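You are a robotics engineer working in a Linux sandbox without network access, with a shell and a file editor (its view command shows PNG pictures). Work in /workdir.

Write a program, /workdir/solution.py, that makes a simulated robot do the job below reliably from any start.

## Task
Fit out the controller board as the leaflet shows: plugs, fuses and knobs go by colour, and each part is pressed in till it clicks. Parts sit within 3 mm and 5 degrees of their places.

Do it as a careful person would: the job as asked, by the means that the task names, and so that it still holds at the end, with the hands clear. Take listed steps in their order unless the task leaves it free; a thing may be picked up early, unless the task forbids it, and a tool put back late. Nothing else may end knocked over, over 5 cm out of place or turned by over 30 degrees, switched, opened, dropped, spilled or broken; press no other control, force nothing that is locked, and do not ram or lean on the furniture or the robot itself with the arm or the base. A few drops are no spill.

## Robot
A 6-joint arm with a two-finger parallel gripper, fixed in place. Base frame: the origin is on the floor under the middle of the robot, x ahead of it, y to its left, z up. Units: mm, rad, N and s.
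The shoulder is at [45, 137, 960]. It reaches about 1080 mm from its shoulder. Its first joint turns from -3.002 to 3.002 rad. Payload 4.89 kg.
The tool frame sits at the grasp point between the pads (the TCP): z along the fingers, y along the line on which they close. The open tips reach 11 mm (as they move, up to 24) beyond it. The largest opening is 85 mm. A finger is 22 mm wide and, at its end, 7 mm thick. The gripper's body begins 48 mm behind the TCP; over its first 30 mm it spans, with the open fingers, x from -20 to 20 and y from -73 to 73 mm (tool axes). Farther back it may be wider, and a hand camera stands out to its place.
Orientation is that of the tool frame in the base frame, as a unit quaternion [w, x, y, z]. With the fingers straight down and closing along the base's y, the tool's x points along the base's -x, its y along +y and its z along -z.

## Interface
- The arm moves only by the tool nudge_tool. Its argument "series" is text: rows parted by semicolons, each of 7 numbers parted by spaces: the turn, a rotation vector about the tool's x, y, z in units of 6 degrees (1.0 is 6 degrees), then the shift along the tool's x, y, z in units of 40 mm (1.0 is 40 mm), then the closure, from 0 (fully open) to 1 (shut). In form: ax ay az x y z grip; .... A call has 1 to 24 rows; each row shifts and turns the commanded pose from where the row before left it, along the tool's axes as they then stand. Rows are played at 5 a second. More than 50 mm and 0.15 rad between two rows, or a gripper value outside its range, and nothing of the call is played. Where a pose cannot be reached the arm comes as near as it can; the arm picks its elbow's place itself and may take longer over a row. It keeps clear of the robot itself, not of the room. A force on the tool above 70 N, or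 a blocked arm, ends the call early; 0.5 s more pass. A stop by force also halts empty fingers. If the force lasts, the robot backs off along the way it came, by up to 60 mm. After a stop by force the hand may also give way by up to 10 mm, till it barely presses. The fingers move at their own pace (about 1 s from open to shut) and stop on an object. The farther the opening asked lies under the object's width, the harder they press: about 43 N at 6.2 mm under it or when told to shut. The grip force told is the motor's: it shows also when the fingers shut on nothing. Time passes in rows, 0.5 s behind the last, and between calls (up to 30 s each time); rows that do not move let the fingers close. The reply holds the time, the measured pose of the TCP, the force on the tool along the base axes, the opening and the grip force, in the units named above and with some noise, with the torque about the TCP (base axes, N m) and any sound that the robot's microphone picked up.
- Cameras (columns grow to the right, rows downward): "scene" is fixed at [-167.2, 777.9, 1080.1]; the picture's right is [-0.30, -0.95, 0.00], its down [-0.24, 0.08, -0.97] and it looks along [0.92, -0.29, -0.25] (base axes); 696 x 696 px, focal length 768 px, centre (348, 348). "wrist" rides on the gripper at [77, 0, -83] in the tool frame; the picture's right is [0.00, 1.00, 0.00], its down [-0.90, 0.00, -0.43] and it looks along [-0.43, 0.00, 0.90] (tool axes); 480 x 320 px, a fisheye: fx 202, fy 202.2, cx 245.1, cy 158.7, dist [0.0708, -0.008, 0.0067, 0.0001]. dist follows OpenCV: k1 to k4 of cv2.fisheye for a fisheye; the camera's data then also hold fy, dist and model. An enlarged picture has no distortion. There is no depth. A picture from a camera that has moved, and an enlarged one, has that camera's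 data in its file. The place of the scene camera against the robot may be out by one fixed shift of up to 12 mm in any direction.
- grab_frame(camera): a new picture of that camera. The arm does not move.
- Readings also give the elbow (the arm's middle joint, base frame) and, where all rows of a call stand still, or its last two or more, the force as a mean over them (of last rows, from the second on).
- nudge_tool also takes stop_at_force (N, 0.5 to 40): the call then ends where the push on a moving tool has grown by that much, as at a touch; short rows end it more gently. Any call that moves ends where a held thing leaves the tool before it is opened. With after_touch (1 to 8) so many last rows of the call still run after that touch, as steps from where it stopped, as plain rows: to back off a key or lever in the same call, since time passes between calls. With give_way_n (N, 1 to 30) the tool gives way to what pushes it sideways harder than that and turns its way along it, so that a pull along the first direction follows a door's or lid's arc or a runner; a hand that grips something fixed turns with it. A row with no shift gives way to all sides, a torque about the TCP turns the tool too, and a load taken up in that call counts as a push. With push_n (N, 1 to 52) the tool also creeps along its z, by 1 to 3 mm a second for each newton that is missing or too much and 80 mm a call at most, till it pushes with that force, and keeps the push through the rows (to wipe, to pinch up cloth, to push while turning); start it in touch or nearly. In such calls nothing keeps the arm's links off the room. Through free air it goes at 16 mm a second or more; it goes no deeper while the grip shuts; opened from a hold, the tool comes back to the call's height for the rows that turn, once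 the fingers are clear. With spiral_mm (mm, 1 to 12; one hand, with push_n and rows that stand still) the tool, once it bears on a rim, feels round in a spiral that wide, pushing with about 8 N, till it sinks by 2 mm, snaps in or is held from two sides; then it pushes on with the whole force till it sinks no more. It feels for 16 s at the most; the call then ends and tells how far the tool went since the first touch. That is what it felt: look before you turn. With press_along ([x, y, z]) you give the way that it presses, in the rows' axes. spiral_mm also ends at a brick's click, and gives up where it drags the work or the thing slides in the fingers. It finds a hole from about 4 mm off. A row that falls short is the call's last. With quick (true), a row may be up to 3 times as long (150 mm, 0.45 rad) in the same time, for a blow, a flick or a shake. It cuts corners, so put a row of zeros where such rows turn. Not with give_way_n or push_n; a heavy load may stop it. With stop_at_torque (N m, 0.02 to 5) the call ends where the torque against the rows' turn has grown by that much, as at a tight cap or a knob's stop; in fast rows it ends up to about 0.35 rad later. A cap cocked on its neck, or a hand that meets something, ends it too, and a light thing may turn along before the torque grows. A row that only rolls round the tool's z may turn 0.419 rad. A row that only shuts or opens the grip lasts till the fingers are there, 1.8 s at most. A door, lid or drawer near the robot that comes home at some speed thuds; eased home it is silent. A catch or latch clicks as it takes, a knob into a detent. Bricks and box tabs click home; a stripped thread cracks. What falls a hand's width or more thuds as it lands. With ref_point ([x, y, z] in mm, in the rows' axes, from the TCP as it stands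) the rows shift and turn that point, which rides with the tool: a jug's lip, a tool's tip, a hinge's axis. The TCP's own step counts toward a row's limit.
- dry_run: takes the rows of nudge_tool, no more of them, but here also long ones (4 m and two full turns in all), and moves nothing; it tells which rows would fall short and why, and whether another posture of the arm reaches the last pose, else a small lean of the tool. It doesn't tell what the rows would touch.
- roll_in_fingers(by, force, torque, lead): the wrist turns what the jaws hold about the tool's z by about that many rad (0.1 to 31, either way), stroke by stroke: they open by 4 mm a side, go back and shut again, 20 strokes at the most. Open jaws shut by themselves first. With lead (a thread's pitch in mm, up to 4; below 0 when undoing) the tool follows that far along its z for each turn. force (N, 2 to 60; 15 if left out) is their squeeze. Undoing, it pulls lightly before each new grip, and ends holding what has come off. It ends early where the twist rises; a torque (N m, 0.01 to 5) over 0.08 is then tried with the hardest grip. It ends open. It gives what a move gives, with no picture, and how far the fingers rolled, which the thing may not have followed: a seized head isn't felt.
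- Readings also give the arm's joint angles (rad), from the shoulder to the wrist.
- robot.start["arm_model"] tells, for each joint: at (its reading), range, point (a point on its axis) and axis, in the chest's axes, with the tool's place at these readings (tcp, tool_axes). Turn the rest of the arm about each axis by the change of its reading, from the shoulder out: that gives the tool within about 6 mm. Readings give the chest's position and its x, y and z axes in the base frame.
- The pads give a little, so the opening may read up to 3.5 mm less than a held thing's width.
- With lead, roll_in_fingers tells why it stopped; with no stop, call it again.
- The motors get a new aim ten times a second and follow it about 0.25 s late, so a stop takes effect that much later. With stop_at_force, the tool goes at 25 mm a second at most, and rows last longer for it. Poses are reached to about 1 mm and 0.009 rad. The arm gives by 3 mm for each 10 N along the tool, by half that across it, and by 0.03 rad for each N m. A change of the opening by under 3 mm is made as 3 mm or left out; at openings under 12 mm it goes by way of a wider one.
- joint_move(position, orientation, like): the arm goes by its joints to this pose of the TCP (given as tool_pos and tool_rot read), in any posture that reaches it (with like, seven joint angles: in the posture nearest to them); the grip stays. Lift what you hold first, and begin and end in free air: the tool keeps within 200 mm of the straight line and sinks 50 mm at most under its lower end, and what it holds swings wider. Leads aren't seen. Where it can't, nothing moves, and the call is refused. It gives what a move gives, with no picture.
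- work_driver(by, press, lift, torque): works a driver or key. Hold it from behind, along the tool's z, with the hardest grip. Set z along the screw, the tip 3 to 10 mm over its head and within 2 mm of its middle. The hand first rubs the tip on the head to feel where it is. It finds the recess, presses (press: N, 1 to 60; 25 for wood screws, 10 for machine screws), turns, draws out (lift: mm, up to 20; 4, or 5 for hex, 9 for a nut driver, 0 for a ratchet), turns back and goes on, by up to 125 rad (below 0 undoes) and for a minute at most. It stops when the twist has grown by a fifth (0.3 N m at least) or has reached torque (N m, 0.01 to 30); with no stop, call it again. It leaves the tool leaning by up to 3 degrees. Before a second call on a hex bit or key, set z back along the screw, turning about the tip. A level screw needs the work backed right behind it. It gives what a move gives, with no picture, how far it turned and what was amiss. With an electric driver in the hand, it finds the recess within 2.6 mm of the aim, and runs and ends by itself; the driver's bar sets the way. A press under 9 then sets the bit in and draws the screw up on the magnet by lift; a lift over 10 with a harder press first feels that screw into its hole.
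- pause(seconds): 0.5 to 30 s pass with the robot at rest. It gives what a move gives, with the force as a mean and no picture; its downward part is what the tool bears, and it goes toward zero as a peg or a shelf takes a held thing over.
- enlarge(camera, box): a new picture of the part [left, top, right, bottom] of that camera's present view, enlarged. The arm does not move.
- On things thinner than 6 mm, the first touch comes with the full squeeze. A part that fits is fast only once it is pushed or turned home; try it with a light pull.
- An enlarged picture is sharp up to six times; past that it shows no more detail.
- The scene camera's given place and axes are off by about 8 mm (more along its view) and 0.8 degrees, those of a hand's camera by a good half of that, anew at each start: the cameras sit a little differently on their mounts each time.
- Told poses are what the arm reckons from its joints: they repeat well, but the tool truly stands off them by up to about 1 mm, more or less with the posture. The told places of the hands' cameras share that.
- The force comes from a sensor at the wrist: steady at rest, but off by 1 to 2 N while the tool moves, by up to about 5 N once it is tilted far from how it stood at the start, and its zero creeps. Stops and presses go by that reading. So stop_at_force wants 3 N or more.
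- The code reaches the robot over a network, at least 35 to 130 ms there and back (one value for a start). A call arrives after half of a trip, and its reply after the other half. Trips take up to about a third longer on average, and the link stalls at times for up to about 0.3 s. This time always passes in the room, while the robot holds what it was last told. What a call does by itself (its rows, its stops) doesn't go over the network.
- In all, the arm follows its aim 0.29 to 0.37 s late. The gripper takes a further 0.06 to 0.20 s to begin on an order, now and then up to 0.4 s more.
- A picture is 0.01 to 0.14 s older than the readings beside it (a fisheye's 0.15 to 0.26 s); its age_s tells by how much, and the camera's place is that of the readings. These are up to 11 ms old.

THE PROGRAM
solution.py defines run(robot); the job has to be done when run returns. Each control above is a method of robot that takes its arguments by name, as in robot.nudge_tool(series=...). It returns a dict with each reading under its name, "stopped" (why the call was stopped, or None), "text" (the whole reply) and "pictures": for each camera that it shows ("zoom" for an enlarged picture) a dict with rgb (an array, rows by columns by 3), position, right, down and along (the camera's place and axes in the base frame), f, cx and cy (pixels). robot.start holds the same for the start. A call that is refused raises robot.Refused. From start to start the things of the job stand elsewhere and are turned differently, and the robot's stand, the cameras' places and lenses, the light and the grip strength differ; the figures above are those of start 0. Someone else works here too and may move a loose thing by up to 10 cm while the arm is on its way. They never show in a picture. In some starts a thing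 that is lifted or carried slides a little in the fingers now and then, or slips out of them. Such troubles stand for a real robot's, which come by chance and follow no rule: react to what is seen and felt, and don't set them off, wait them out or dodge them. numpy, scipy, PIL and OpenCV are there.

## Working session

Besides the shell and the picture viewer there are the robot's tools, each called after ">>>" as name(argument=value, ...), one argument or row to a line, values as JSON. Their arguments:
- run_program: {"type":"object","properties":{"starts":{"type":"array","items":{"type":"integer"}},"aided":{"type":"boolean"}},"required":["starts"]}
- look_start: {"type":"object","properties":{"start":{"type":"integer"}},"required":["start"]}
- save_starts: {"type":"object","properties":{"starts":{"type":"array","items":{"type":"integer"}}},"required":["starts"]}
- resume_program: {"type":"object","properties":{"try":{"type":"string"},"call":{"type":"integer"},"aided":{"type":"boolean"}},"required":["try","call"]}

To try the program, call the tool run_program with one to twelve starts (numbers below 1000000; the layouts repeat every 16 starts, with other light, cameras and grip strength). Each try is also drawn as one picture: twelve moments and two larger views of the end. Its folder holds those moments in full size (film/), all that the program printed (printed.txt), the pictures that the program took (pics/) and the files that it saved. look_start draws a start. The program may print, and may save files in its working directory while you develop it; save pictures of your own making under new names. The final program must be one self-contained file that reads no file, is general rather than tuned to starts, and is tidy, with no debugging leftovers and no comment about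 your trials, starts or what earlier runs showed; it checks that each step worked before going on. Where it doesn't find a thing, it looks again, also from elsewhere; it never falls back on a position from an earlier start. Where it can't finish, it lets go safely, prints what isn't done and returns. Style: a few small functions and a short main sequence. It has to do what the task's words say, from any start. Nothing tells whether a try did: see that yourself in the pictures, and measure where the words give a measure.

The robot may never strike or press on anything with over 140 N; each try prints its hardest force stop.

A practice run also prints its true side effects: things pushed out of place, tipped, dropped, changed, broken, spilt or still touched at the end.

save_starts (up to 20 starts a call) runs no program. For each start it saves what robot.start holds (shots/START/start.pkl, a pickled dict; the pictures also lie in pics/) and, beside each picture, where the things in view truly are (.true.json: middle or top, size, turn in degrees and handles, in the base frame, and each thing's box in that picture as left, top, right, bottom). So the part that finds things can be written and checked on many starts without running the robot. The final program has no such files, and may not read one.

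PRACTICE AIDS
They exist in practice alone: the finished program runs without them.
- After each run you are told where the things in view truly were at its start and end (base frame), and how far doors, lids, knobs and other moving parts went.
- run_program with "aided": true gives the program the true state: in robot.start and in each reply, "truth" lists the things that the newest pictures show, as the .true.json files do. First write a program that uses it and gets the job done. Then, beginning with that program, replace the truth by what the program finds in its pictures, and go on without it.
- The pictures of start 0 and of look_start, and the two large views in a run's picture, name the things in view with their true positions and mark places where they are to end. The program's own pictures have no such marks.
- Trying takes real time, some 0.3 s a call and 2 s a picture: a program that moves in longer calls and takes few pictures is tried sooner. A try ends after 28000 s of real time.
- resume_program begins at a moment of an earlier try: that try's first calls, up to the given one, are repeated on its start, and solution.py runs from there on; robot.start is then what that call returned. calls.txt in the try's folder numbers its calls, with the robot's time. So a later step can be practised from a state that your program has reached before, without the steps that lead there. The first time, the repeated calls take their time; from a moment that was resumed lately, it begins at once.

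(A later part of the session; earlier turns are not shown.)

```bash
cd /workdir && cmp solution.py dev/solution_v12.py && echo same && python3 -m py_compile solution.py && wc -l solution.py && grep -nE "open\(|pickle|truth|imwrite|\.save\(|np\.load|TODO|debug" solution.py | head; ls runs | tail -15
```

```text
same
1457 solution.py
450:def in_the_open(points):
461:    exposed = shape.exposed * in_the_open(points)
462:    skins = [(colour, skin.astype(np.float32), in_the_open(moved(poses, skin[:, :3]))) for colour, skin in shape.skins]
496:    shape = part.shape.with_edges(in_the_open(moved(T, part.shape.points)))
1248:    shape = part.shape.with_edges(in_the_open(moved(part.seat, part.shape.points)))
032_start325
032_start327
034_start322
035_start318
035_start319
035_start324
035_start326
035_start328
035_start329
035_start331
035_start333
035_start336
035_start338
035_start339
035_start341
```

View /workdir/runs/035_start333/film.png

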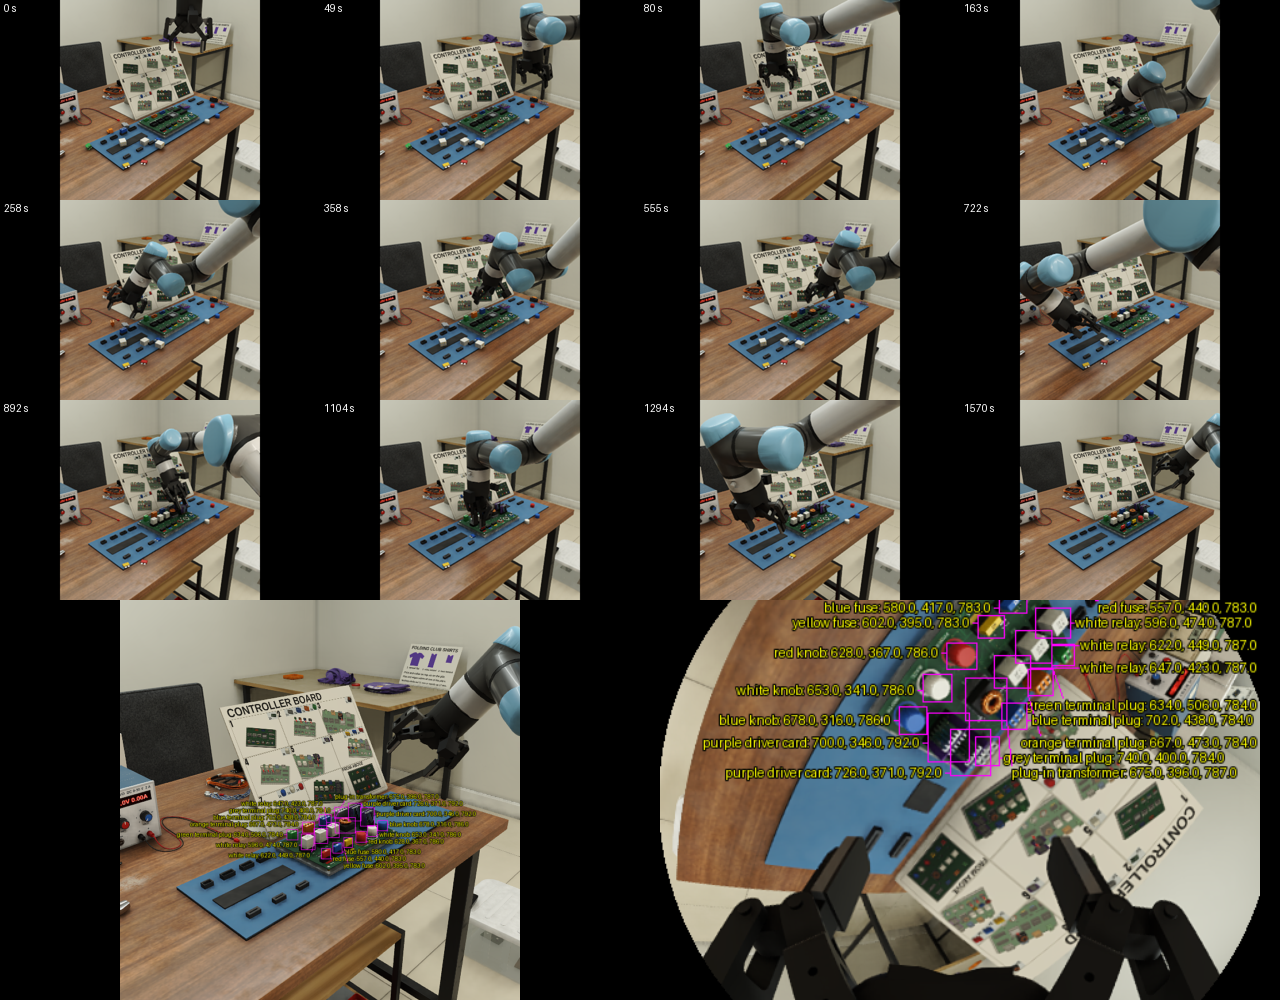

